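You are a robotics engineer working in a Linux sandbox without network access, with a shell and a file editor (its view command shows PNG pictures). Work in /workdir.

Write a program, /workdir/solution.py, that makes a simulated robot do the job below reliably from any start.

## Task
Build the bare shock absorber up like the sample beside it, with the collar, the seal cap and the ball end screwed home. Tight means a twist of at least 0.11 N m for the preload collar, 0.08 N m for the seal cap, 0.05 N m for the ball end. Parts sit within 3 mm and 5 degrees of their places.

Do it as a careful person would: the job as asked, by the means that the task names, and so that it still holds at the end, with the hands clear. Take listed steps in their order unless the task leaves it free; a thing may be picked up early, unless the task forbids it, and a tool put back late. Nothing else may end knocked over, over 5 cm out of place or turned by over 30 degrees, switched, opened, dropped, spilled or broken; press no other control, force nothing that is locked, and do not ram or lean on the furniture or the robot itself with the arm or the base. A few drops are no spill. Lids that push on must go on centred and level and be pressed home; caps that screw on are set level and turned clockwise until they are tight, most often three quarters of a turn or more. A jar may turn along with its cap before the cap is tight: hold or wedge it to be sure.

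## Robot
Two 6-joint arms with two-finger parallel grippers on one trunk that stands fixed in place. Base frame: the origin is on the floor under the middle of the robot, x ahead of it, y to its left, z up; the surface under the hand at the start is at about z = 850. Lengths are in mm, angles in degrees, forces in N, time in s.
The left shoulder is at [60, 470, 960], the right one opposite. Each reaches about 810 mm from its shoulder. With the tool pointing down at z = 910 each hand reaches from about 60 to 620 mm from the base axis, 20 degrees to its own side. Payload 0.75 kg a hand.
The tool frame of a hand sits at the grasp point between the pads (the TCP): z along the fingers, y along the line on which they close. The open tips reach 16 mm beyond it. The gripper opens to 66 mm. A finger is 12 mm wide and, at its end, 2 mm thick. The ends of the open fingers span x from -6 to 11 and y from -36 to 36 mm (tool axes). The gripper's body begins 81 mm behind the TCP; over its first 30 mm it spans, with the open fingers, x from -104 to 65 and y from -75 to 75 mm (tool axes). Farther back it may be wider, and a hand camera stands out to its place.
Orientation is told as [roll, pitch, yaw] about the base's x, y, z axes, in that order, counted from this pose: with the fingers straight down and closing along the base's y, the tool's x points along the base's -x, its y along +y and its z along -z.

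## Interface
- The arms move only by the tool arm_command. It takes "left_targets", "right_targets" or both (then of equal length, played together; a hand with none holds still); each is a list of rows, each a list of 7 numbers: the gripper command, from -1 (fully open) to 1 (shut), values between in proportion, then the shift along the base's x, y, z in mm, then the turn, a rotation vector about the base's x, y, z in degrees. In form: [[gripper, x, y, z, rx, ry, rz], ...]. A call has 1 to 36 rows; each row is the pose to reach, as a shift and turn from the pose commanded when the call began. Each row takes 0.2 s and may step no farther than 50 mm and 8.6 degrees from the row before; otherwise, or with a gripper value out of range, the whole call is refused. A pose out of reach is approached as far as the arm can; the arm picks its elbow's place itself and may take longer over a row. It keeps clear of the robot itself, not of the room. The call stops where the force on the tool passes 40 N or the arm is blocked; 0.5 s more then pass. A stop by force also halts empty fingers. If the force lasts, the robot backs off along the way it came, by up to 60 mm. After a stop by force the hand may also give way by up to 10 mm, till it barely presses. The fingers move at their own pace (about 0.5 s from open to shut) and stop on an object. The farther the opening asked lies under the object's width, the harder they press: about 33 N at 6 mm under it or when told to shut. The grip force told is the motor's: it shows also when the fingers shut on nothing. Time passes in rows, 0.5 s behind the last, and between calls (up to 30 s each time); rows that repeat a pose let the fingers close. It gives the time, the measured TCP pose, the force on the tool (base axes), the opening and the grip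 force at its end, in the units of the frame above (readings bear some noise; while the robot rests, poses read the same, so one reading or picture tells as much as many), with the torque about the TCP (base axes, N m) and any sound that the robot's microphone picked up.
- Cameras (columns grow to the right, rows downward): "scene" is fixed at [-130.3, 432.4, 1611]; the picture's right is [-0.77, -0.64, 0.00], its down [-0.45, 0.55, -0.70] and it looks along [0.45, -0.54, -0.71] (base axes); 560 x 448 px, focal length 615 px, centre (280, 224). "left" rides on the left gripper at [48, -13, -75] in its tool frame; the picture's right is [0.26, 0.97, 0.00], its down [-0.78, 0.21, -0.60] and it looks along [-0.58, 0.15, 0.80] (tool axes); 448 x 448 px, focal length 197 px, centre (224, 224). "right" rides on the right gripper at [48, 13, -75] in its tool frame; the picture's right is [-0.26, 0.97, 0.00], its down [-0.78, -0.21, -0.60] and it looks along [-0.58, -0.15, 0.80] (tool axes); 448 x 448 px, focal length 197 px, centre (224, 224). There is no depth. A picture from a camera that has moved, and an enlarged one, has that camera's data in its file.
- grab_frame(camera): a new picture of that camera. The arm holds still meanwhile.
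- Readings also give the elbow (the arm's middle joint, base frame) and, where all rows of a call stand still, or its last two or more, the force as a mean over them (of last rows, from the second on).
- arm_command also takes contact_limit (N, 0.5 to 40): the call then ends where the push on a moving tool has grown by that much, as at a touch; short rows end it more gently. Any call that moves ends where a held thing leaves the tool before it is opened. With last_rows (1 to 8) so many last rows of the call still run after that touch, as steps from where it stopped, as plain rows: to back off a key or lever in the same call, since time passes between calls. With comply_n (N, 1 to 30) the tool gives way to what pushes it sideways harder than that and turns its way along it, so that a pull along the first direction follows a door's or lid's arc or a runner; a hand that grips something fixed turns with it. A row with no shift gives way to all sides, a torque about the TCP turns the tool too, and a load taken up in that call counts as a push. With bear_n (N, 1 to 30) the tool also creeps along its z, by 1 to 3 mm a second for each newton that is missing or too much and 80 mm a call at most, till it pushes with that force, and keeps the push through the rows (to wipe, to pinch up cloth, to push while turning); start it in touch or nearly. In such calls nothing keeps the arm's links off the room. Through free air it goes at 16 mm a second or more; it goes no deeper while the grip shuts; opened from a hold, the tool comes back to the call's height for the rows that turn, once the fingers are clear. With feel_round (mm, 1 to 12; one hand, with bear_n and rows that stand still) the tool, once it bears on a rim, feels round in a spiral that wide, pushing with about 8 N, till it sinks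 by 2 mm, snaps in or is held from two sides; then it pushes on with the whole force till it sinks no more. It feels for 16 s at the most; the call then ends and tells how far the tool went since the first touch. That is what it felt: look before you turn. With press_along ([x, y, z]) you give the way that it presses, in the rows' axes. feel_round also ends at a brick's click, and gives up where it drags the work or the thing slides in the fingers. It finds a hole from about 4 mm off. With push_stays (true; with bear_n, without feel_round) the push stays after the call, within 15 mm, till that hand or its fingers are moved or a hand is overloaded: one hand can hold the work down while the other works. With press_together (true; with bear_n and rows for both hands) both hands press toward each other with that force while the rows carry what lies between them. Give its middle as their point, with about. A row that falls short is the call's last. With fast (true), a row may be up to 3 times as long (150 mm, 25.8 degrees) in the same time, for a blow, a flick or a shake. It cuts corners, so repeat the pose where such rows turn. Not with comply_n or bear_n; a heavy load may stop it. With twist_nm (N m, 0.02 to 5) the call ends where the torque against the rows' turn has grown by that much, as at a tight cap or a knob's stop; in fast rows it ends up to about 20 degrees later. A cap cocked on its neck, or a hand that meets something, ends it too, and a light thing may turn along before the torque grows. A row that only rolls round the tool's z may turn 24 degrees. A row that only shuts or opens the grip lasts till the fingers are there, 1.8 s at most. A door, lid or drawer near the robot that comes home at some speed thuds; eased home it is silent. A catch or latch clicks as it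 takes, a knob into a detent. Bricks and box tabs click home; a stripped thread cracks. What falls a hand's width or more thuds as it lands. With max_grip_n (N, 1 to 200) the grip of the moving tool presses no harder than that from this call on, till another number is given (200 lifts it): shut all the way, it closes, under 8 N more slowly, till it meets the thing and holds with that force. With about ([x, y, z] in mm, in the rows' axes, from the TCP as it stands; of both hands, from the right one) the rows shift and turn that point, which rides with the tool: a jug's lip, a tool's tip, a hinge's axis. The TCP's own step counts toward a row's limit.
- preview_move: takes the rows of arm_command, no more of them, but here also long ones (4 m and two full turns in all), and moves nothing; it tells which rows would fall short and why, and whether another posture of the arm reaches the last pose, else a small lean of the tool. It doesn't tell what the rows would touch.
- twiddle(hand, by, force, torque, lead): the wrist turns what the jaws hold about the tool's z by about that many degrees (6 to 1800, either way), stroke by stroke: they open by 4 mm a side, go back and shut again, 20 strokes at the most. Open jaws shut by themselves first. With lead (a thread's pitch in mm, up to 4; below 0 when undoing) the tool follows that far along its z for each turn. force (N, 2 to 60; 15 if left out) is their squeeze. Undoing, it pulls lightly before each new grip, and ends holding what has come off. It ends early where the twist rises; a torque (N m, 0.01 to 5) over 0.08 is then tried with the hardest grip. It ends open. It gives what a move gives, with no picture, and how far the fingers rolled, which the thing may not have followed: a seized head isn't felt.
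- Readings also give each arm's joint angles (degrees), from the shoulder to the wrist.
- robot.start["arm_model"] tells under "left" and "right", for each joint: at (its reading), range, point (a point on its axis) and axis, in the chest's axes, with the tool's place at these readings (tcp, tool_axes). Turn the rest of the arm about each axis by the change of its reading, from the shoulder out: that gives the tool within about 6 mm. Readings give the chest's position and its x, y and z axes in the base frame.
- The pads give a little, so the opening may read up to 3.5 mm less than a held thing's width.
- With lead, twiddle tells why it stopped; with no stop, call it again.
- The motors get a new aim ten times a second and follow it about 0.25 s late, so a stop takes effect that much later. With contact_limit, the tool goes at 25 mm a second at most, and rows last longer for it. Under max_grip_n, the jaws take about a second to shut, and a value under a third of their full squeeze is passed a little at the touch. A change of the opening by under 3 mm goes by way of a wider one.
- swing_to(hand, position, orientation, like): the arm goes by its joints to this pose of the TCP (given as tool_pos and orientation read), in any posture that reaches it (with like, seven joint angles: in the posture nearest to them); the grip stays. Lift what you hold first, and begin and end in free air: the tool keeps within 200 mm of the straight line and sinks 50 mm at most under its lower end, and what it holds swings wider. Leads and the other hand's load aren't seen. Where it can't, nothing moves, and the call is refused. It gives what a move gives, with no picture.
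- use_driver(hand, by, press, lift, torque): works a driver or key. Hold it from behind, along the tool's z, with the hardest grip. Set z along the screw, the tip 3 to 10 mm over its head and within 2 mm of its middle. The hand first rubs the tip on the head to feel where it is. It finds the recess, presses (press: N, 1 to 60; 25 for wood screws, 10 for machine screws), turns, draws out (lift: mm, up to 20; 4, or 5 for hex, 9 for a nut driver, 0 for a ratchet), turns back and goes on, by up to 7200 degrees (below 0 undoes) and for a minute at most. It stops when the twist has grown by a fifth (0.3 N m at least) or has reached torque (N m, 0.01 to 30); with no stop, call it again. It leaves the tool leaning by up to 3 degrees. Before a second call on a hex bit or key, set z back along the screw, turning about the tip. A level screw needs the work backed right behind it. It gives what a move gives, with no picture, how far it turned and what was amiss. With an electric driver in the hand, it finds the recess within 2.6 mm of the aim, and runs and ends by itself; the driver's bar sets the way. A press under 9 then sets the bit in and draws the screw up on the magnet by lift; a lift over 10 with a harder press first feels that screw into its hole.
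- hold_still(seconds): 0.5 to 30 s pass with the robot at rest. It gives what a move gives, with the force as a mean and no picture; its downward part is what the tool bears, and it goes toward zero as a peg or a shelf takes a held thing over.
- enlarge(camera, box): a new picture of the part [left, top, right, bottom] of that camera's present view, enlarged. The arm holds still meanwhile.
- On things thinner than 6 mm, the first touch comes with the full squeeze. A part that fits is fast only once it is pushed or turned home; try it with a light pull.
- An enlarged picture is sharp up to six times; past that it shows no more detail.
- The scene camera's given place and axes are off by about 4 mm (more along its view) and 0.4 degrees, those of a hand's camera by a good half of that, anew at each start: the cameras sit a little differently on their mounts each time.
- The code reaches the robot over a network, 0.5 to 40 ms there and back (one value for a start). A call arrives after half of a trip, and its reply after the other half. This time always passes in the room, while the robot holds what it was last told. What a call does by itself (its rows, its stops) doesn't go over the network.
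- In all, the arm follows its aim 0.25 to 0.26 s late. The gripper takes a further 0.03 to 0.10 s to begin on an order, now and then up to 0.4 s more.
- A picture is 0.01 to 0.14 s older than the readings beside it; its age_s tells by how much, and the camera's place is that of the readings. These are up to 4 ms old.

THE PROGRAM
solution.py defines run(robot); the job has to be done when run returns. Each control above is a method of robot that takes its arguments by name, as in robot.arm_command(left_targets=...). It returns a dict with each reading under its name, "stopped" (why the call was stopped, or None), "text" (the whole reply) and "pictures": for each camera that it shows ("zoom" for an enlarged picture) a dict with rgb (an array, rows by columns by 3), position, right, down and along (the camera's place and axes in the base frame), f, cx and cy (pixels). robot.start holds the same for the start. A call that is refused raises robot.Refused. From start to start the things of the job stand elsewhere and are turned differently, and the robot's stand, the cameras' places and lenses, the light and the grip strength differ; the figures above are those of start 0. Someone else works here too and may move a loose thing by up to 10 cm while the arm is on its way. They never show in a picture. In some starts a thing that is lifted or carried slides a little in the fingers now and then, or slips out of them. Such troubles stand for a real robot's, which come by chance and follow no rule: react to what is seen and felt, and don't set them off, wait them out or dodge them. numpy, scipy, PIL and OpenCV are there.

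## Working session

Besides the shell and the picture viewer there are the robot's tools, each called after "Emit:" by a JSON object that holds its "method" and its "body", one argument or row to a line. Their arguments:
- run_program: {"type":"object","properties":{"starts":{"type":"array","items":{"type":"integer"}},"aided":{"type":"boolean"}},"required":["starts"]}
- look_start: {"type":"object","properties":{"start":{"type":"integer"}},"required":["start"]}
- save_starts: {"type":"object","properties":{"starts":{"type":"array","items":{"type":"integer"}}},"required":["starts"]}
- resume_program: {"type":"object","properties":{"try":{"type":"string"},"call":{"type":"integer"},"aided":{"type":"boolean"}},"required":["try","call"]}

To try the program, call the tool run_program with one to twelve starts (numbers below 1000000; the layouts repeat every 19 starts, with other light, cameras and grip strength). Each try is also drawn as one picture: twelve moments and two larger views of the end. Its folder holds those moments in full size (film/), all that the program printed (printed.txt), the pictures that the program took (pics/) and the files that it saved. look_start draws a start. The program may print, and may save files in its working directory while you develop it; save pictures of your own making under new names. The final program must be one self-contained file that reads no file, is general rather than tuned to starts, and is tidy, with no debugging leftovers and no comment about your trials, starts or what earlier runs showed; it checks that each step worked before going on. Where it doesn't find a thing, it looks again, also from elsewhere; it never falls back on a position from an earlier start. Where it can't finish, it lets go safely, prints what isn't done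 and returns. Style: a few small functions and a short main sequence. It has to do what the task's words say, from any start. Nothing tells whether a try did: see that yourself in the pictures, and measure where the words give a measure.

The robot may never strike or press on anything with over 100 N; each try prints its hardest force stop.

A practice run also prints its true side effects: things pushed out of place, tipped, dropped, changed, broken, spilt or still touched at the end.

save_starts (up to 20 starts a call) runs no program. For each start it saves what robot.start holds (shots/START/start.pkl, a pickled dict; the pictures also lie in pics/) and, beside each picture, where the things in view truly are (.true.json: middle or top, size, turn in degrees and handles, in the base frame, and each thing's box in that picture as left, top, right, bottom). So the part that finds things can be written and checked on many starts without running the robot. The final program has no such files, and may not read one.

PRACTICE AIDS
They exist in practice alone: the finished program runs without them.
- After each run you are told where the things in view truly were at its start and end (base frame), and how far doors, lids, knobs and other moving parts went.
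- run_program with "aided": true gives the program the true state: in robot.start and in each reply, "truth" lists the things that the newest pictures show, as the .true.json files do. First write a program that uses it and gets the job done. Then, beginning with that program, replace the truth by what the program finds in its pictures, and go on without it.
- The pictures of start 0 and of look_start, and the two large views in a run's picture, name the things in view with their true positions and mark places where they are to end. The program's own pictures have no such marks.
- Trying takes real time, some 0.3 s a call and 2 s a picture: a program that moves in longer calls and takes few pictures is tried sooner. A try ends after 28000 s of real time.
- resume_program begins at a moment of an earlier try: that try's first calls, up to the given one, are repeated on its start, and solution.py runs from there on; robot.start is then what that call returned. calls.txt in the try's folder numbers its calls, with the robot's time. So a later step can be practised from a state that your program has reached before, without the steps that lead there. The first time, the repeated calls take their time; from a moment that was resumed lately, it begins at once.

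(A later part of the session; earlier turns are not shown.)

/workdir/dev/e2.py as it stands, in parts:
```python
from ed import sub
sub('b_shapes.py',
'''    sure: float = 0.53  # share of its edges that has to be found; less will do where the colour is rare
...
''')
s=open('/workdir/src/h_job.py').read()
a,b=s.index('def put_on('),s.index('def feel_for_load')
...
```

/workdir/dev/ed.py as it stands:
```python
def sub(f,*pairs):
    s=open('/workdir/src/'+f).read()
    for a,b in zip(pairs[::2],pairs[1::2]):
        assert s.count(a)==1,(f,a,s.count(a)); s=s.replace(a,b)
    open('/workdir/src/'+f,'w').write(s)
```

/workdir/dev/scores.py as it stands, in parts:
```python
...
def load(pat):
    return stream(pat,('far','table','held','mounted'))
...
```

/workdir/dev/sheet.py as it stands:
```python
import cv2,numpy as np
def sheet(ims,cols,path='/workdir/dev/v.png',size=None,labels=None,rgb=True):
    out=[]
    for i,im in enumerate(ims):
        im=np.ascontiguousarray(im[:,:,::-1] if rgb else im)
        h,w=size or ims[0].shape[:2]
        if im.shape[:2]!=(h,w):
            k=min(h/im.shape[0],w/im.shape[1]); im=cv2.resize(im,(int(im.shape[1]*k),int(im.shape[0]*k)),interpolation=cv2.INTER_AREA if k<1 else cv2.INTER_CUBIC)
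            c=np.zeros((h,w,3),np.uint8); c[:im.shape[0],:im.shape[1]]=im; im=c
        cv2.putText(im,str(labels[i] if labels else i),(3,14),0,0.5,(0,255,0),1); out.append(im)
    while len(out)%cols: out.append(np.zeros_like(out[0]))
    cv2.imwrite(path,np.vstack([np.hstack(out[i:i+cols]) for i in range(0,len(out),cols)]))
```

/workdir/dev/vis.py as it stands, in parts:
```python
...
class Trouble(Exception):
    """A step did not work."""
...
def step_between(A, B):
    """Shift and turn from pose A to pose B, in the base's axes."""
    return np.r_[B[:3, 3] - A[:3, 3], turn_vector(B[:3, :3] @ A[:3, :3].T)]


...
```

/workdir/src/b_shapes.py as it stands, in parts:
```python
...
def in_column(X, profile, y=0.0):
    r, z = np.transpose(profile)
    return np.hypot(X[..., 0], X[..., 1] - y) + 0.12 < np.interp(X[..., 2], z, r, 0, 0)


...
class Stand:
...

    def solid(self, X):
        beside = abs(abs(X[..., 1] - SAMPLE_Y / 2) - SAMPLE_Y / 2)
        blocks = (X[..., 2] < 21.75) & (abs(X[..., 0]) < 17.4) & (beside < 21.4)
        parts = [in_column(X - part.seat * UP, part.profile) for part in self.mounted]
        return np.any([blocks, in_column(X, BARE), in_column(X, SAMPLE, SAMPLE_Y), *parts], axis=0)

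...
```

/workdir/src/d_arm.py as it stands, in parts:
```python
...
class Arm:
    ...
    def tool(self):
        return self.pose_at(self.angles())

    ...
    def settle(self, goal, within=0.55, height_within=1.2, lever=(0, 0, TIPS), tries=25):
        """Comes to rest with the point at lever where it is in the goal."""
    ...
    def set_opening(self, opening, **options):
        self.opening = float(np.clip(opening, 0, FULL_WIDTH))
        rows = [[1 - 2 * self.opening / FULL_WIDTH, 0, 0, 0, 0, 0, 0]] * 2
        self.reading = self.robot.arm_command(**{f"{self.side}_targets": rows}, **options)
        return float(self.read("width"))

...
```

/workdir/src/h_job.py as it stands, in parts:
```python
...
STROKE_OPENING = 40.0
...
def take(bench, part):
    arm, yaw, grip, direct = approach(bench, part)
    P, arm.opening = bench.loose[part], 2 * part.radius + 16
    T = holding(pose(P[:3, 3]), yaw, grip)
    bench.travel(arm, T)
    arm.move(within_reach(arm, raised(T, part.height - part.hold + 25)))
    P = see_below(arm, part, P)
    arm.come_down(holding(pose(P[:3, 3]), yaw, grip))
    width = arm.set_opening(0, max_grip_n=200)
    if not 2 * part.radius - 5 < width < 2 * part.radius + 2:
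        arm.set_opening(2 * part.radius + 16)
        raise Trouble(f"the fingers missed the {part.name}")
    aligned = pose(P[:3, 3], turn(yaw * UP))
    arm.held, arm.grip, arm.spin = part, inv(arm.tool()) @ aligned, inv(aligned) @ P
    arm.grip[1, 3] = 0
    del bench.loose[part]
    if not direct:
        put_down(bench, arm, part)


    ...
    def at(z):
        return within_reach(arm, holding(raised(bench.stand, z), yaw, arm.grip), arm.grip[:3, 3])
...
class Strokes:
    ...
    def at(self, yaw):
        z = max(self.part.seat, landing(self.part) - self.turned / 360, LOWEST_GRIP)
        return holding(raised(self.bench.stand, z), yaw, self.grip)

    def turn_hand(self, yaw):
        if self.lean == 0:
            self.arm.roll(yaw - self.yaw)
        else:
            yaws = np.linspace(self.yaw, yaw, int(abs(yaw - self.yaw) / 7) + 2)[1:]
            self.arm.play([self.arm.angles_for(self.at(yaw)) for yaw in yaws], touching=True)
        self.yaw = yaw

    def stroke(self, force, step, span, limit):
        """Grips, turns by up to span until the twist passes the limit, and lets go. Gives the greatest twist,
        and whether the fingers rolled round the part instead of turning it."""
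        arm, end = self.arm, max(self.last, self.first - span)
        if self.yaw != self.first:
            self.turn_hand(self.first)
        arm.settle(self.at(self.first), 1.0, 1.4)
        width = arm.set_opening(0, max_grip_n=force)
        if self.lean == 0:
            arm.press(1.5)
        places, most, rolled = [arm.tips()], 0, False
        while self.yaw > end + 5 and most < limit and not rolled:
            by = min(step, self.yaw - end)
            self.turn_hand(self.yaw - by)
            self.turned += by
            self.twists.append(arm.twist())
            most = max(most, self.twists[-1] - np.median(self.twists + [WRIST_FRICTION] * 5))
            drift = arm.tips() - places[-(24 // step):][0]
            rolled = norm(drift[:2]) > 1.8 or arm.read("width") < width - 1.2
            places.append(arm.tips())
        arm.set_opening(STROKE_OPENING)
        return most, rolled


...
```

```bash
cd /workdir; cp -r src src_bak29; cd dev; python3 - <<'E'
from ed import sub
sub('h_job.py','''    width = arm.set_opening(0, max_grip_n=200)
    if not 2 * part.radius - 5 < width < 2 * part.radius + 2:
''','''    arm.set_opening(0, max_grip_n=7)   # a gentle touch first, which does not tip the part
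    if not part.fits(arm.set_opening(0, max_grip_n=200)):
''',
'''    def stroke(self, force, step, span, limit):''','''    def take_hold(self, force):
        """Shuts the fingers on the part, turned back for a new stroke. Gives their width."""
        arm, goal = self.arm, self.at(self.first)
        if self.yaw != self.first:
            self.turn_hand(self.first)
        for _ in range(4):
            arm.settle(goal, 1.0, 1.4)
            width = arm.set_opening(0, max_grip_n=force)
            if self.part.fits(width) and abs(step_between(goal, arm.tool())[2]) < 3.5:
                return width
            arm.set_opening(STROKE_OPENING)
        raise Trouble(f"the fingers do not get hold of the {self.part.name}")

    def stroke(self, force, step, span, limit):''',
'''        arm, end = self.arm, max(self.last, self.first - span)
        if self.yaw != self.first:
            self.turn_hand(self.first)
        arm.settle(self.at(self.first), 1.0, 1.4)
        width = arm.set_opening(0, max_grip_n=force)
''','''        arm, end, width = self.arm, max(self.last, self.first - span), self.take_hold(force)
''')
sub('b_shapes.py','''    def solid(self, X):
        return in_column(X, self.profile) & (''','''    def fits(self, width):
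        """Whether fingers that have stopped at this width can have it between them."""
        return -5 < width - 2 * self.radius < 2

    def solid(self, X):
        return in_column(X, self.profile) & (''')
E
cd ..; cp -r src src_bak31; cd dev; python3 - <<'E'
import glob,pickle,cv2
from sheet import sheet
ims=[];lab=[]
for f in sorted(glob.glob('../runs/023*/t*.pkl')):
    d=pickle.load(open(f,'rb'))
    if d['tag'].startswith('lying'):
        t=d['truth'][d['tag'][6:]]; ims.append(d['pic']['rgb']); lab.append(f[-12:-4]+' '+str(t['tilt'])); print(f,d['tag'],t['centre'],t['yaw'],t['tilt'],[k for k in t if k not in('centre','yaw','tilt','name','at')])
sheet(ims,7,size=(224,224),labels=lab)
E
```

```text
../runs/023_start228/t028.pkl lying spacer ring [453.0, -20.0, 864.0] -39.0 90 ['size', 'foot_top_z']
../runs/023_start228/t029.pkl lying spacer ring [453.0, -20.0, 864.0] -39.0 90 ['size', 'foot_top_z']
../runs/023_start228/t030.pkl lying spacer ring [453.0, -20.0, 864.0] -39.0 90 ['size', 'foot_top_z']
../runs/023_start228/t037.pkl lying bump stop [318.0, 207.0, 856.0] -135.0 90 ['size', 'foot_top_z']
../runs/023_start228/t038.pkl lying bump stop [318.0, 207.0, 856.0] -135.0 90 ['size', 'foot_top_z']
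../runs/023_start228/t039.pkl lying bump stop [318.0, 207.0, 856.0] -135.0 90 ['size', 'foot_top_z']
../runs/023_start231/t029.pkl lying seal cap [373.0, 343.0, 856.0] -99.0 180 ['size', 'foot_top_z']
../runs/023_start231/t030.pkl lying seal cap [373.0, 343.0, 856.0] -99.0 180 ['size', 'foot_top_z']
../runs/023_start231/t031.pkl lying seal cap [373.0, 343.0, 856.0] -99.0 180 ['size', 'foot_top_z']
../runs/023_start231/t038.pkl lying shock spring [149.0, 89.0, 845.0] -158.0 90 ['size', 'foot_top_z']
../runs/023_start231/t039.pkl lying shock spring [149.0, 89.0, 845.0] -158.0 90 ['size', 'foot_top_z']
../runs/023_start231/t040.pkl lying shock spring [149.0, 89.0, 845.0] -158.0 90 ['size', 'foot_top_z']
../runs/023_start231/t047.pkl lying ball end [497.0, -121.0, 856.0] -22.0 87 ['size', 'foot_top_z']
../runs/023_start231/t048.pkl lying ball end [497.0, -121.0, 856.0] -22.0 87 ['size', 'foot_top_z']
../runs/023_start231/t049.pkl lying ball end [497.0, -121.0, 856.0] -22.0 87 ['size', 'foot_top_z']
../runs/023_start234/t037.pkl lying shock spring [461.0, -90.0, 863.0] 37.0 90 ['size', 'foot_top_z']
../runs/023_start234/t038.pkl lying shock spring [461.0, -90.0, 863.0] 37.0 90 ['size', 'foot_top_z']
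../runs/023_start234/t039.pkl lying shock spring [461.0, -90.0, 863.0] 37.0 90 ['size', 'foot_top_z']
../runs/023_start236/t029.pkl lying seal cap [341.0, 328.0, 860.0] 66.0 90 ['size', 'foot_top_z']
../runs/023_start236/t030.pkl lying seal cap [341.0, 328.0, 860.0] 66.0 90 ['size', 'foot_top_z']
../runs/023_start236/t031.pkl lying seal cap [341.0, 328.0, 860.0] 66.0 90 ['size', 'foot_top_z']
../runs/023_start236/t039.pkl lying shock spring [366.0, -156.0, 863.0] -112.0 90 ['size', 'foot_top_z']
../runs/023_start236/t040.pkl lying shock spring [366.0, -156.0, 863.0] -112.0 90 ['size', 'foot_top_z']
../runs/023_start236/t041.pkl lying shock spring [366.0, -156.0, 863.0] -112.0 90 ['size', 'foot_top_z']
../runs/023_start236/t047.pkl lying ball end [272.0, 204.0, 855.0] 160.0 97 ['size', 'foot_top_z']
../runs/023_start236/t048.pkl lying ball end [272.0, 204.0, 855.0] 160.0 97 ['size', 'foot_top_z']
../runs/023_start236/t049.pkl lying ball end [272.0, 204.0, 855.0] 160.0 97 ['size', 'foot_top_z']
```

View /workdir/dev/v.png

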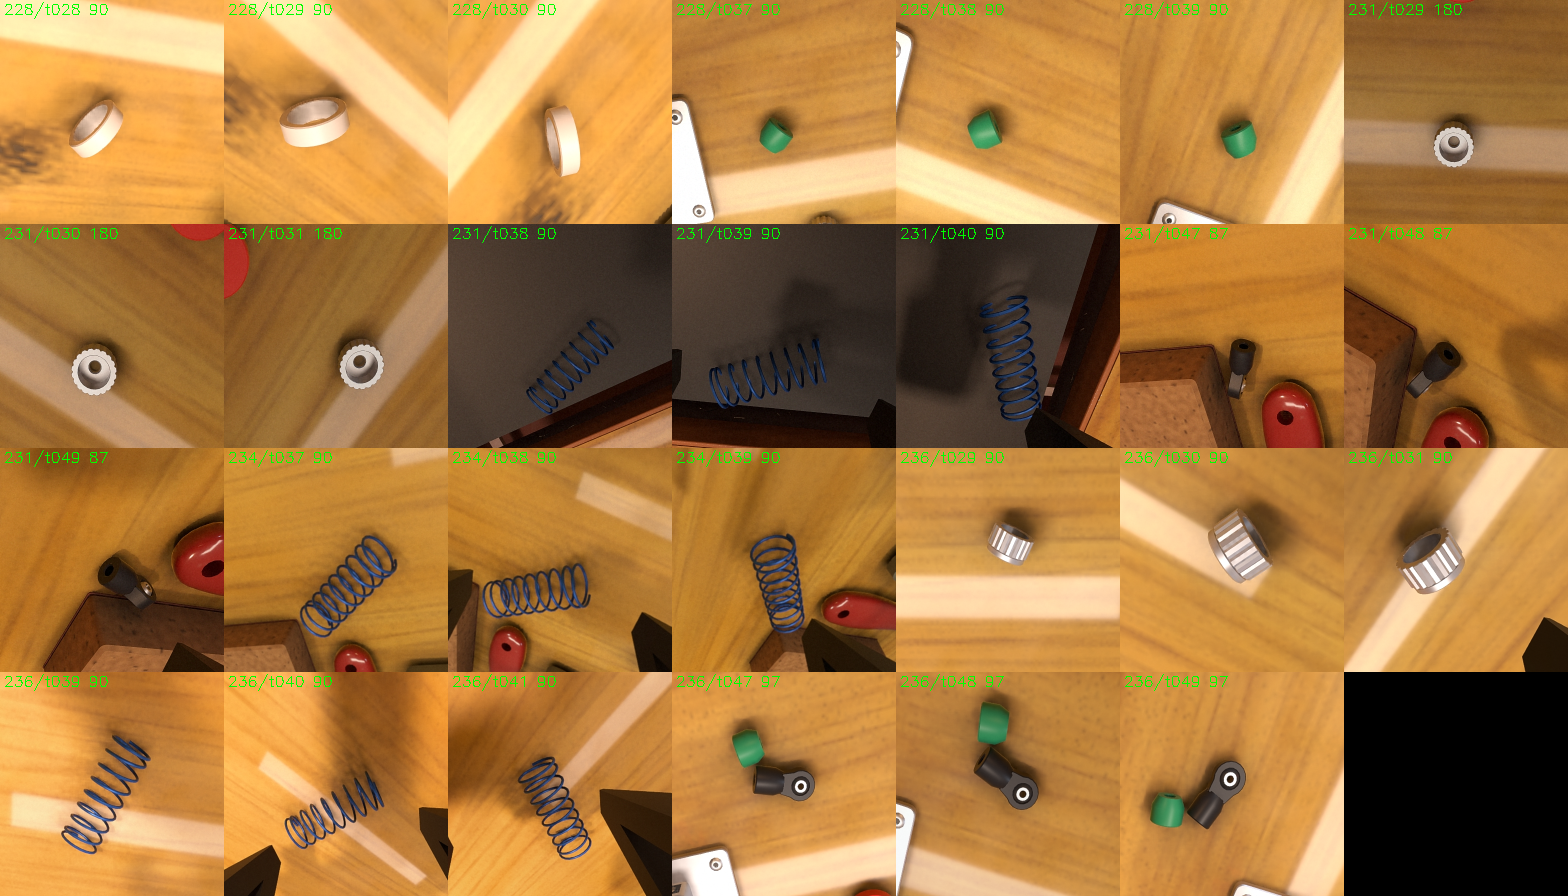

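```bash
cd /workdir; ls; wc -l src/*.py; diff -r src src_bak26 | head -120
```

```text
dev
mk.sh
mkvis.sh
pics
runs
shots
solution.py
solution_027.py
src
src_bak22
src_bak24
src_bak26
src_bak29
src_bak31
src_v1
start0
   77 src/a_geometry.py
  191 src/b_shapes.py
  164 src/c_vision.py
  246 src/d_arm.py
  112 src/e_plan.py
   37 src/exp1.py
   25 src/exp2.py
   46 src/exp3.py
   11 src/exp4.py
   29 src/exp5.py
    7 src/exp6.py
   34 src/exp7.py
   42 src/f_bench.py
  146 src/g_see.py
  300 src/h_job.py
   31 src/run.py
  100 src/z_dev.py
 1598 total
diff -r src/b_shapes.py src_bak26/b_shapes.py
124,127d123
<     def fits(self, width):
<         """Whether fingers that have stopped at this width can have it between them."""
<         return -5 < width - 2 * self.radius < 2
< 
diff -r src/d_arm.py src_bak26/d_arm.py
125c125
<                 raise Trouble(self.reading["stopped"] or f"the {self.side} arm was held up")
---
>                 raise Trouble(f"the {self.side} arm was held up")
Only in src: exp6.py
Only in src: exp7.py
diff -r src/h_job.py src_bak26/h_job.py
65,66c65,66
<     arm.set_opening(0, max_grip_n=7)   # a gentle touch first, which does not tip the part
<     if not part.fits(arm.set_opening(0, max_grip_n=200)):
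---
>     width = arm.set_opening(0, max_grip_n=200)
>     if not 2 * part.radius - 5 < width < 2 * part.radius + 2:
207,219d206
<     def take_hold(self, force):
<         """Shuts the fingers on the part, turned back for a new stroke. Gives their width."""
<         arm, goal = self.arm, self.at(self.first)
<         if self.yaw != self.first:
<             self.turn_hand(self.first)
<         for _ in range(4):
<             arm.settle(goal, 1.0, 1.4)
<             width = arm.set_opening(0, max_grip_n=force)
<             if self.part.fits(width) and abs(step_between(goal, arm.tool())[2]) < 3.5:
<                 return width
<             arm.set_opening(STROKE_OPENING)
<         raise Trouble(f"the fingers do not get hold of the {self.part.name}")
< 
223c210,214
<         arm, end, width = self.arm, max(self.last, self.first - span), self.take_hold(force)
---
>         arm, end = self.arm, max(self.last, self.first - span)
>         if self.yaw != self.first:
>             self.turn_hand(self.first)
>         arm.settle(self.at(self.first), 1.0, 1.4)
>         width = arm.set_opening(0, max_grip_n=force)
```

```bash
cd /workdir; cat src/a_geometry.py src/b_shapes.py src/c_vision.py
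```

```text
"""Builds the bare shock absorber up like the sample beside it.

Lengths are in mm, angles in degrees; poses are 4 x 4 matrices. Things are
found by fitting edge models to the hand cameras' pictures, and every sighting
of the stand also calibrates the arm that took the picture.
"""
from dataclasses import dataclass
from itertools import cycle

import cv2
import numpy as np
from scipy.optimize import least_squares
from scipy.spatial.transform import Rotation

inv, norm = np.linalg.inv, np.linalg.norm
UP = np.array([0.0, 0.0, 1.0])
DOWNWARD = np.diag([-1.0, 1.0, -1.0])


class Trouble(Exception):
    """A step did not work."""


# ---------------------------------------------------------------- poses

def turn(vector):
    return Rotation.from_rotvec(vector, degrees=True).as_matrix()


def turn_vector(R):
    return Rotation.from_matrix(R).as_rotvec(degrees=True)


def pose(p=(0, 0, 0), R=np.eye(3)):
    T = np.eye(4)
    T[:3, :3], T[:3, 3] = R, p
    return T


def twist(x):
    return pose(x[:3], turn(x[3:]))


def untwist(T):
    return np.r_[T[:3, 3], turn_vector(T[:3, :3])]


def step_between(A, B):
    """Shift and turn from pose A to pose B, in the base's axes."""
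    return np.r_[B[:3, 3] - A[:3, 3], turn_vector(B[:3, :3] @ A[:3, :3].T)]


def apply(T, X):
    return np.asarray(X, float) @ T[:3, :3].T + T[:3, 3]


def unit(v):
    return v / (norm(v, axis=-1, keepdims=True) + 1e-12)


def about(point, R):
    return pose(point - R @ point, R)


def raised(T, height):
    return pose(height * UP) @ T


def uprighting(axis):
    """The least turn that makes this axis point up."""
    return Rotation.align_vectors([UP], [axis])[0].as_matrix()


def tilt_of(T):
    return np.degrees(np.arccos(np.clip(T[2, 2], -1, 1)))


# ---------------------------------------------------------------- shapes
# A shape is a function from the eye's place to the edges seen from there,
# as rows of [point, tangent]. A profile is an outline as (radius, height).

def line(a, b, n):
    a, b = np.array(a, float), np.array(b, float)
    return np.hstack([a + (b - a) * np.linspace(0.06, 0.94, n)[:, None], np.tile(unit(b - a), (n, 1))])


def circle(r, z, n, x=0.0, y=0.0):
    c, s = np.cos(np.arange(n) * 2 * np.pi / n), np.sin(np.arange(n) * 2 * np.pi / n)
    return np.c_[x + r * c, y + r * s, np.full(n, z), -s, c, np.zeros(n)]


def flanks(low, high, n, eye, y=0.0):
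    """The two outlines of an upright cone between two rims."""
    (r0, z0), (r1, z1), way = low, high, eye[:2] - [0, y]
    half = np.arccos(np.clip((r0 + (r1 - r0) * (eye[2] - z0) / (z1 - z0)) / norm(way), -1, 1))
    sides = [np.array([np.cos(a), np.sin(a)]) for a in np.arctan2(way[1], way[0]) + np.array([half, -half])]
    return np.vstack([line([*(r0 * u + [0, y]), z0], [*(r1 * u + [0, y]), z1], n) for u in sides])


def placed(shape, T):
    """The shape, moved to the pose T."""
    def moved(eye):
        edges = shape(apply(inv(T), eye))
        return np.c_[apply(T, edges[:, :3]), edges[:, 3:] @ T[:3, :3].T]
    return moved


def in_column(X, profile, y=0.0):
    r, z = np.transpose(profile)
    return np.hypot(X[..., 0], X[..., 1] - y) + 0.12 < np.interp(X[..., 2], z, r, 0, 0)


def unhidden(edges, eye, solid, steps=np.r_[0.6:24:0.6, 24:170:2.0]):
    """The edges whose lines of sight are free of the solid at these distances towards the eye."""
    return edges[~solid(edges[:, None, :3] + unit(eye - edges[:, :3])[:, None] * steps[:, None]).any(1)]


TIPS = 18.1   # how far the fingertips reach along the tool's z


def finger_edges(width):
    edges = []
    for s in (-1, 1):
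        y = s * width / 2
        edges += [line([8.15, y, TIPS], [-1.59, y, TIPS], 12), line([-1.59, y, TIPS], [-13.53, y + s * 3.33, -14], 20),
                  line([8.15, y + s * 2.06, TIPS], [12.65, y + s * 11.6, -4], 20)]
    return np.vstack(edges)


def in_fingers(X, width):
    x, out, back = X[..., 0], abs(X[..., 1]) - width / 2, TIPS + 0.3 - X[..., 2]
    return ((back > 0) & (out > 0.1 * back - 0.2) & (out < 2.4 + 0.5 * back)
            & (x > -2 - 0.37 * back) & (x < np.minimum(8.4 + 0.22 * back, 26)))


SAMPLE_Y, SHAFT_TOP, BODY_TOP = 95.5, 134.4, 80.1
BARE = [(12.45, 0), (12.45, 33), (10.23, 34), (10.23, 78.55), (9.06, BODY_TOP), (5.6, 80.2), (5.6, 87.14),
        (2, 87.2), (2, 133), (1.2, SHAFT_TOP)]
SAMPLE = [(12.45, 0), (12.45, 34), (14.1, 34.1), (14.1, 50.6), (12.3, 50.7), (12.3, 117), (14.05, 117.03),
          (14.05, 124.2), (6, 124.3), (6, 138), (7.4, 145), (6, 152)]


class Stand:
    """The stand, with its origin on the table under the bare shock; the sample stands along y."""
    colour, spots = "red", circle(10, 122, 10, y=SAMPLE_Y)[:, :3]

    def __init__(self):
        self.mounted = []

    def solid(self, X):
        beside = abs(abs(X[..., 1] - SAMPLE_Y / 2) - SAMPLE_Y / 2)
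        blocks = (X[..., 2] < 21.75) & (abs(X[..., 0]) < 17.4) & (beside < 21.4)
        parts = [in_column(X - part.seat * UP, part.profile) for part in self.mounted]
        return np.any([blocks, in_column(X, BARE), in_column(X, SAMPLE, SAMPLE_Y), *parts], axis=0)

    def shape(self, eye):
        edges = [line([-27, y, 4.8], [27, y, 4.8], 20) for y in (-44.77, 140.28)]
        for s in (-1, 1):
            edges.append(line([s * 29.72, -41, 4.8], [s * 29.72, 136, 4.8], 60))
            for y in (-38.23, 133.74):
                edges += [circle(3.4, 4.8, 12, s * 23.13, y), circle(1.19, 5.9, 6, s * 23.13, y)]
            for y in (0, SAMPLE_Y):
                edges += [line([s * 17.59, y - 19, 21.75], [s * 17.59, y + 19, 21.75], 12),
                          line([-15, y + s * 21.62, 21.75], [15, y + s * 21.62, 21.75], 10)]
        edges += [flanks((12.45, 22), (12.45, 33), 4, eye, y) for y in (0, SAMPLE_Y)]
        edges += [circle(12.45, 32.93, 30), flanks((10.23, 48), (10.23, 78.5), 12, eye), circle(10.23, 78.55, 30),
                  circle(9.06, BODY_TOP, 30), circle(5.6, 87.14, 20), flanks((2.02, 88), (2.02, 124), 14, eye),
                  circle(1.22, SHAFT_TOP, 10), flanks((6, 124), (6, 134), 4, eye, SAMPLE_Y)]
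        edges += [circle(14.06, z, 32, y=SAMPLE_Y) for z in (43.52, 117.03, 124.2)]
        return unhidden(np.vstack(edges), eye, self.solid)


@dataclass(frozen=True)
class Part:
    """A round part, with its origin in the middle of its underside."""
    name: str
    colour: str
    profile: tuple
    bore: float         # radius of its hole
    rims: tuple         # edges that show, as (radius, height)
    seat: float         # height of its underside on the finished shock
    hold: float         # height on it at which the pads take it
    tight: float = 0.0  # twist that it is screwed to, in N m
    sure: float = 0.6   # likeness by which it is told from other things; less will do where the colour is rare
    spins, spin_doubt = (0,), 0.1   # turns about its axis in which it looks different

    @property
    def radius(self):
        return max(r for r, _ in self.profile)

    @property
    def height(self):
        return self.profile[-1][1]

    @property
    def spots(self):
        """Points within it, at which a picture shows its colour."""
        r = (self.bore + self.profile[-1][0]) / 2
        return np.vstack([circle(r, z, 13)[:, :3] for z in (0.5, self.height - 0.5)])

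    def fits(self, width):
        """Whether fingers that have stopped at this width can have it between them."""
        return -5 < width - 2 * self.radius < 2

    def solid(self, X):
        return in_column(X, self.profile) & (np.hypot(X[..., 0], X[..., 1]) > self.bore + 0.1)

    def shape(self, eye):
        edges = [circle(r, z, int(14 + 3 * r)) for r, z in self.rims]
        edges += [flanks(a, b, 4, eye) for a, b in zip(self.profile, self.profile[1:]) if b[1] - a[1] > 3]
        return unhidden(np.vstack(edges), eye, self.solid, np.r_[0.6:30:0.6])


class Spring(Part):
    spins, spin_doubt = range(0, 360, 45), 20

    def wire(self, turns):
        z = np.interp(turns, [0, 0.9, 8.1, 9], [0.77, 2.47, 62.7, 64.4])
        return np.c_[11.68 * np.cos(2 * np.pi * turns), 11.68 * np.sin(2 * np.pi * turns), z]

    @property
    def spots(self):
        return self.wire(np.linspace(0, 9, 32))

    def shape(self, eye):
        turns = np.linspace(0, 8.99, 220)
        X = self.wire(turns)
        along = unit(self.wire(turns + 0.002) - X)
        aside = 0.77 * unit(np.cross(along, eye - X))
        return np.vstack([np.c_[X + aside, along], np.c_[X - aside, along]])


class BallEnd(Part):
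    spins, spin_doubt = range(0, 180, 20), 10

    @property
    def spots(self):
        return np.vstack([circle(2.5, z, 4)[:, :3] for z in (3, 10, 25)])

    def solid(self, X):
        eye = (np.hypot(X[..., 0], X[..., 2] - 20.7) < 6.6) & (abs(X[..., 1]) < 2.95)
        return eye | in_column(X, self.profile[:2])

    def shape(self, eye):
        def disc(eye):
            return np.vstack([circle(6.7, -3.03, 64), circle(6.7, 3.03, 64), flanks((6.7, -3.03), (6.7, 3.03), 10, eye)])
        top = placed(disc, pose(20.7 * UP, turn([90, 0, 0])))(eye)
        edges = [circle(5.97, 0, 64), flanks(*self.profile[:2], 12, eye), top[top[:, 2] > 18]]
        return unhidden(np.vstack(edges), eye, self.solid, np.r_[-28:28:0.5])   # it is black: only its outline shows


def ring(outer, bore, height):
    return ((outer, 0), (outer, height)), bore, tuple((r, z) for r in (outer, bore) for z in (0, height))


COLLAR = Part("preload collar", "purple", *ring(14.5, 10.75, 8.9), 34.2, 5.3, 0.11, sure=0.45)
SPACER = Part("spacer ring", "grey", *ring(14.09, 10.74, 7.3), 43.3, 5.0)
CAP = Part("seal cap", "silver", ((9.7, 0), (9.7, 8.6), (9.07, 9), (9.07, 10.83), (8.6, 11.47)), 2.3,
           ((9.7, 0), (9.07, 10.83), (8.6, 11.47), (2.68, 11.47)), 80.5, 5.5, 0.08, sure=0.55)
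BUMP = Part("bump stop", "green", ((7.09, 0), (7.2, 6.2), (5.09, 10.7)), 2.3,
            ((7.09, 0), (7.2, 6.2), (5.09, 10.7), (2.68, 10.7), (2.38, 10.35)), 92.0, 7.2, sure=0.5)
SPRING = Spring("shock spring", "blue", ((12.45, 0), (12.45, 65.2)), 10.9, (), 51.0, 48.0, sure=0.5)
CUP = Part("spring cup", "red", ((10.4, 0), (10.4, 4.9), (13.97, 5), (13.97, 12.1)), 2.3,
           ((13.97, 5), (13.97, 12), (2.45, 12.2)), 112.0, 7.0)
BALL = BallEnd("ball end", "black", ((5.97, 0), (5.97, 12), (6.7, 21), (4, 27.4)), 2.1, (), 124.4, 7.0, 0.05)
PARTS = (COLLAR, SPACER, CAP, BUMP, SPRING, CUP, BALL)


# ---------------------------------------------------------------- finding shapes in pictures
# T is the pose of a shape in the camera's frame; a doubt is a twist in the shape's frame.

def camera_pose(pic):
    return pose(pic["position"], turn(turn_vector(np.c_[pic["right"], pic["down"], pic["along"]])))


def project(pic, X):
    return X[..., :2] / np.maximum(X[..., 2:], 1.0) * pic["f"] + [pic["cx"], pic["cy"]]


def pixels(pic, X):
    """Rows and columns of these points in a map that has a border of one pixel round the picture."""
    uv = np.clip(project(pic, X) + 1, 0, np.array(pic["rgb"].shape[1::-1]) + 1).astype(int)
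    return uv[..., 1], uv[..., 0]


def enlarged(robot, camera, X, margin):
    """A new picture that just shows the points X (camera frame)."""
    whole = robot.start["pictures"][camera]
    uv, full = project(whole, X), np.array(whole["rgb"].shape[1::-1])
    low, high = np.clip(uv.min(0) - margin, 0, full), np.clip(uv.max(0) + margin, 0, full)
    size = int(np.clip((high - low).max(), 75, full.min()))
    left, top = (int(a) for a in np.clip((low + high - size) / 2, 0, full - size))
    if size > 420:
        return robot.grab_frame(camera=camera)["pictures"][camera]
    return robot.enlarge(camera=camera, box=[left, top, left + size, top + size])["pictures"]["zoom"]


def smooth(pic):
    if "smooth" not in pic:
        pic["smooth"] = cv2.GaussianBlur(pic["rgb"].astype(np.float32), (0, 0), 0.8)
    return pic["smooth"]


def colour_map(pic, colour):
    if colour not in pic:
        r, g, b = np.log(smooth(pic) + 12).transpose(2, 0, 1)
        red, blue, light = r - g, b - g, r - np.percentile(r, 75)
        pale = (abs(red) < 0.33) & (abs(blue + 0.1) < 0.27)
        masks = {"purple": (red > 0.15) & (blue > 0.1), "red": (red > 0.38) & (abs(blue + 0.1) < 0.3),
                 "green": (red < -0.05) & (blue < 0.1), "blue": (red < 0.1) & (blue > 0.05) & (light < -0.3),
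                 "silver": pale & (light > -0.5), "grey": pale & (light > -0.9),
                 "black": (light < -0.6) & (blue < 0.15) & (red > -0.15)}
        pic[colour] = np.pad(masks[colour], 1)
    return pic[colour]


def colour_share(pic, thing, T, shifts=np.zeros(3)):
    """The share of the thing's spots that have its colour, for each of these shifts (camera frame)."""
    return colour_map(pic, thing.colour)[pixels(pic, apply(T, thing.spots) + shifts[..., None, :])].mean(-1)


def in_picture(pic, T, edges):
    """The edge points that show in the picture, their pixels, and the edges' normals there."""
    X = apply(T, edges[:, :3])
    uv = project(pic, X)
    along = unit(project(pic, apply(T, edges[:, :3] + 0.1 * edges[:, 3:])) - uv)
    shown = ((uv > 3) & (uv < np.array(pic["rgb"].shape[1::-1]) - 3)).all(1)
    if "hides" in pic:
        shown &= ~pic["hides"](X)
    return edges[shown, :3], uv[shown], along[shown][:, ::-1] * [-1, 1]


def edge_cost(pic, X, normals, near):
    """From 0 to 1, how far the points X (camera frame) lie from edges that have these normals."""
    if "distances" not in pic:
        gx, gy = cv2.Sobel(smooth(pic), -1, 1, 0), cv2.Sobel(smooth(pic), -1, 0, 1)
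        edge = cv2.Canny(gx.astype(np.int16), gy.astype(np.int16), 30, 60, L2gradient=True) > 0
        angle = 0.5 * np.arctan2(2 * (gx * gy).sum(2), (gx * gx - gy * gy).sum(2))
        masks = [~edge | (abs(np.sin(angle - k * np.pi / 12)) > 0.3) for k in range(12)]
        maps = [cv2.distanceTransform(np.uint8(mask), cv2.DIST_L2, 3) for mask in masks]
        pic["distances"] = np.pad(maps, ((0, 0), (1, 1), (1, 1)), constant_values=99)
    bins = np.round(np.arctan2(normals[..., 1], normals[..., 0]) / np.pi * 12).astype(int) % 12
    return np.minimum(pic["distances"][(bins, *pixels(pic, X))] / near, 1).mean(-1)


def likeness(pic, shape, T):
    """From 0 to 1, how well the shape's edges lie on those of the picture."""
    edges = shape(inv(T)[:3, 3])
    X, _, normals = in_picture(pic, T, edges)
    if len(X) < 10:
        return 0.0
    return (1 - edge_cost(pic, apply(T, X), normals, max(2.5, pic["f"] / T[2, 3]))) * min(1, len(X) / len(edges) / 0.7)


def likely_poses(pic, camera, thing, rests, places, near):
    """The places at which the thing, lying in one of these ways, fits best: as (cost, pose), best first."""
    view, found = inv(camera), []
    for rest in rests:
        left = places[colour_share(pic, thing, view @ rest, places @ view[:3, :3].T) > 0.35]
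        while len(left):   # a patch at a time, as the shape changes with the direction of view
            close = norm(left - left[0], axis=1) < 50
            patch, left = left[close], left[~close]
            T = view @ pose(patch.mean(0)) @ rest
            edges = thing.shape(inv(T)[:3, 3])
            X, _, normals = (a[::max(1, len(a) // 60)] for a in in_picture(pic, T, edges))
            if len(X) > min(50, 0.5 * len(edges)):
                shifts = (patch - patch.mean(0)) @ view[:3, :3].T
                costs = edge_cost(pic, apply(T, X) + shifts[:, None], normals, near)
                costs += 0.3 * (1 - np.minimum(colour_share(pic, thing, T, shifts) / 0.7, 1))
                found.append((costs.min(), pose(patch[costs.argmin()]) @ rest))
    return sorted(found, key=lambda item: item[0])


def search_pose(pic, shape, T, doubt):
    """Coarse search round T by evolving a crowd of guesses. Gives the cost and the pose."""
    X, _, normals = (a[::max(1, len(a) // 130)] for a in in_picture(pic, T, shape(inv(T)[:3, 3])))
    if len(X) < 10:
        return 1.0, T
    middle, rng = T @ pose(X.mean(0)), np.random.default_rng(0)
    guesses = rng.normal(size=(8000, 6)) * doubt
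    for heat in 0.82 ** np.arange(14):
        moved = apply(middle, (X - X.mean(0)) @ turn(guesses[:, 3:]).transpose(0, 2, 1) + guesses[:, None, :3])
        near = max(2.0, 0.3 * max(doubt[:3]) * heat * pic["f"] / middle[2, 3])
        cost = edge_cost(pic, moved, normals, near) + 0.003 * ((guesses / doubt) ** 2).sum(1)
        best = np.argsort(cost)[:60]
        a, b, c = guesses[rng.choice(best, (3, 1000))]
        noise = rng.normal(size=a.shape) * doubt * heat * [0.1, 0.1, 0.15, 0.2, 0.2, 0.2]
        guesses = np.vstack([guesses[best], a + 0.4 * (b - c) + noise])
    return cost.min(), middle @ twist(guesses[0]) @ pose(-X.mean(0))


def nearest_edges(pic, uv, normals, reach):
    """Offset along each normal to the best edge nearby, and that edge's strength."""
    s = np.arange(-reach - 1, reach + 1.01, 0.5)
    P, aside = uv[:, None] + s[:, None] * normals[:, None] - 0.5, normals[:, None, ::-1] * [-1, 1]
    profile = np.mean([cv2.remap(smooth(pic), (P + k * aside).astype(np.float32), None, cv2.INTER_CUBIC,
                                 borderMode=cv2.BORDER_REPLICATE) for k in (-1.5, 0, 1.5)], axis=0)
    slope = norm(profile[:, 2:] - profile[:, :-2], axis=2)
    a, b, c, s = slope[:, :-2], slope[:, 1:-1], slope[:, 2:], s[2:-2]
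    score = np.sqrt(b) * (b >= a) * (b >= c) * np.exp(-(s / reach) ** 2)
    k = np.arange(len(uv)), score.argmax(1)
    return s[k[1]] + 0.25 * (a - c)[k] / np.minimum((a - 2 * b + c)[k], -1e-6), b[k] * (score[k] > 0)


def fit_edges(pic, shape, T, expected, doubt):
    """Refines T. Gives the share of the edges that were found, the pose and its information matrix."""
    prior = np.diag(1 / np.square(doubt))
    for reach in (1.5, 1, 0.7, 0.5, 0.4, 0.35, 0.35):
        edges = shape(inv(T)[:3, 3])
        X, uv, normals = in_picture(pic, T, edges)
        if len(X) < 10:
            return 0.0, T, prior
        C = apply(T, X)
        reach = max(1.8, reach * pic["f"] / np.median(C[:, 2]))
        offsets, strength = nearest_edges(pic, uv, normals, reach)
        slopes = (np.c_[normals, -(normals * C[:, :2]).sum(1) / C[:, 2]] * pic["f"] / C[:, 2:]) @ T[:3, :3]
        A, r = (a[strength > 3] / (0.3 * reach) for a in (np.c_[slopes, np.radians(np.cross(X, slopes))], offsets))
        x, pull = np.zeros(6), prior @ untwist(inv(T) @ expected)
        for _ in range(6):
            weighted = A.T * 0.3 / (1 + (r - A @ x) ** 2) ** 2
            x = np.linalg.solve(weighted @ A + prior, weighted @ r + pull)
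        T = T @ twist(x)
    return (abs(r - A @ x) < 1.1).sum() / max(len(X), 0.7 * len(edges)), T, weighted @ A


def locate(pic, shape, guesses, doubt):
    """The best fit near any of the guesses, as fit_edges gives it."""
    doubt = np.array(doubt, float)
    coarse = sorted(((*search_pose(pic, shape, T, doubt), T) for T in guesses), key=lambda item: item[0])
    return max((fit_edges(pic, shape, T, guess, doubt) for _, T, guess in coarse[:3]), key=lambda fit: fit[0])
```

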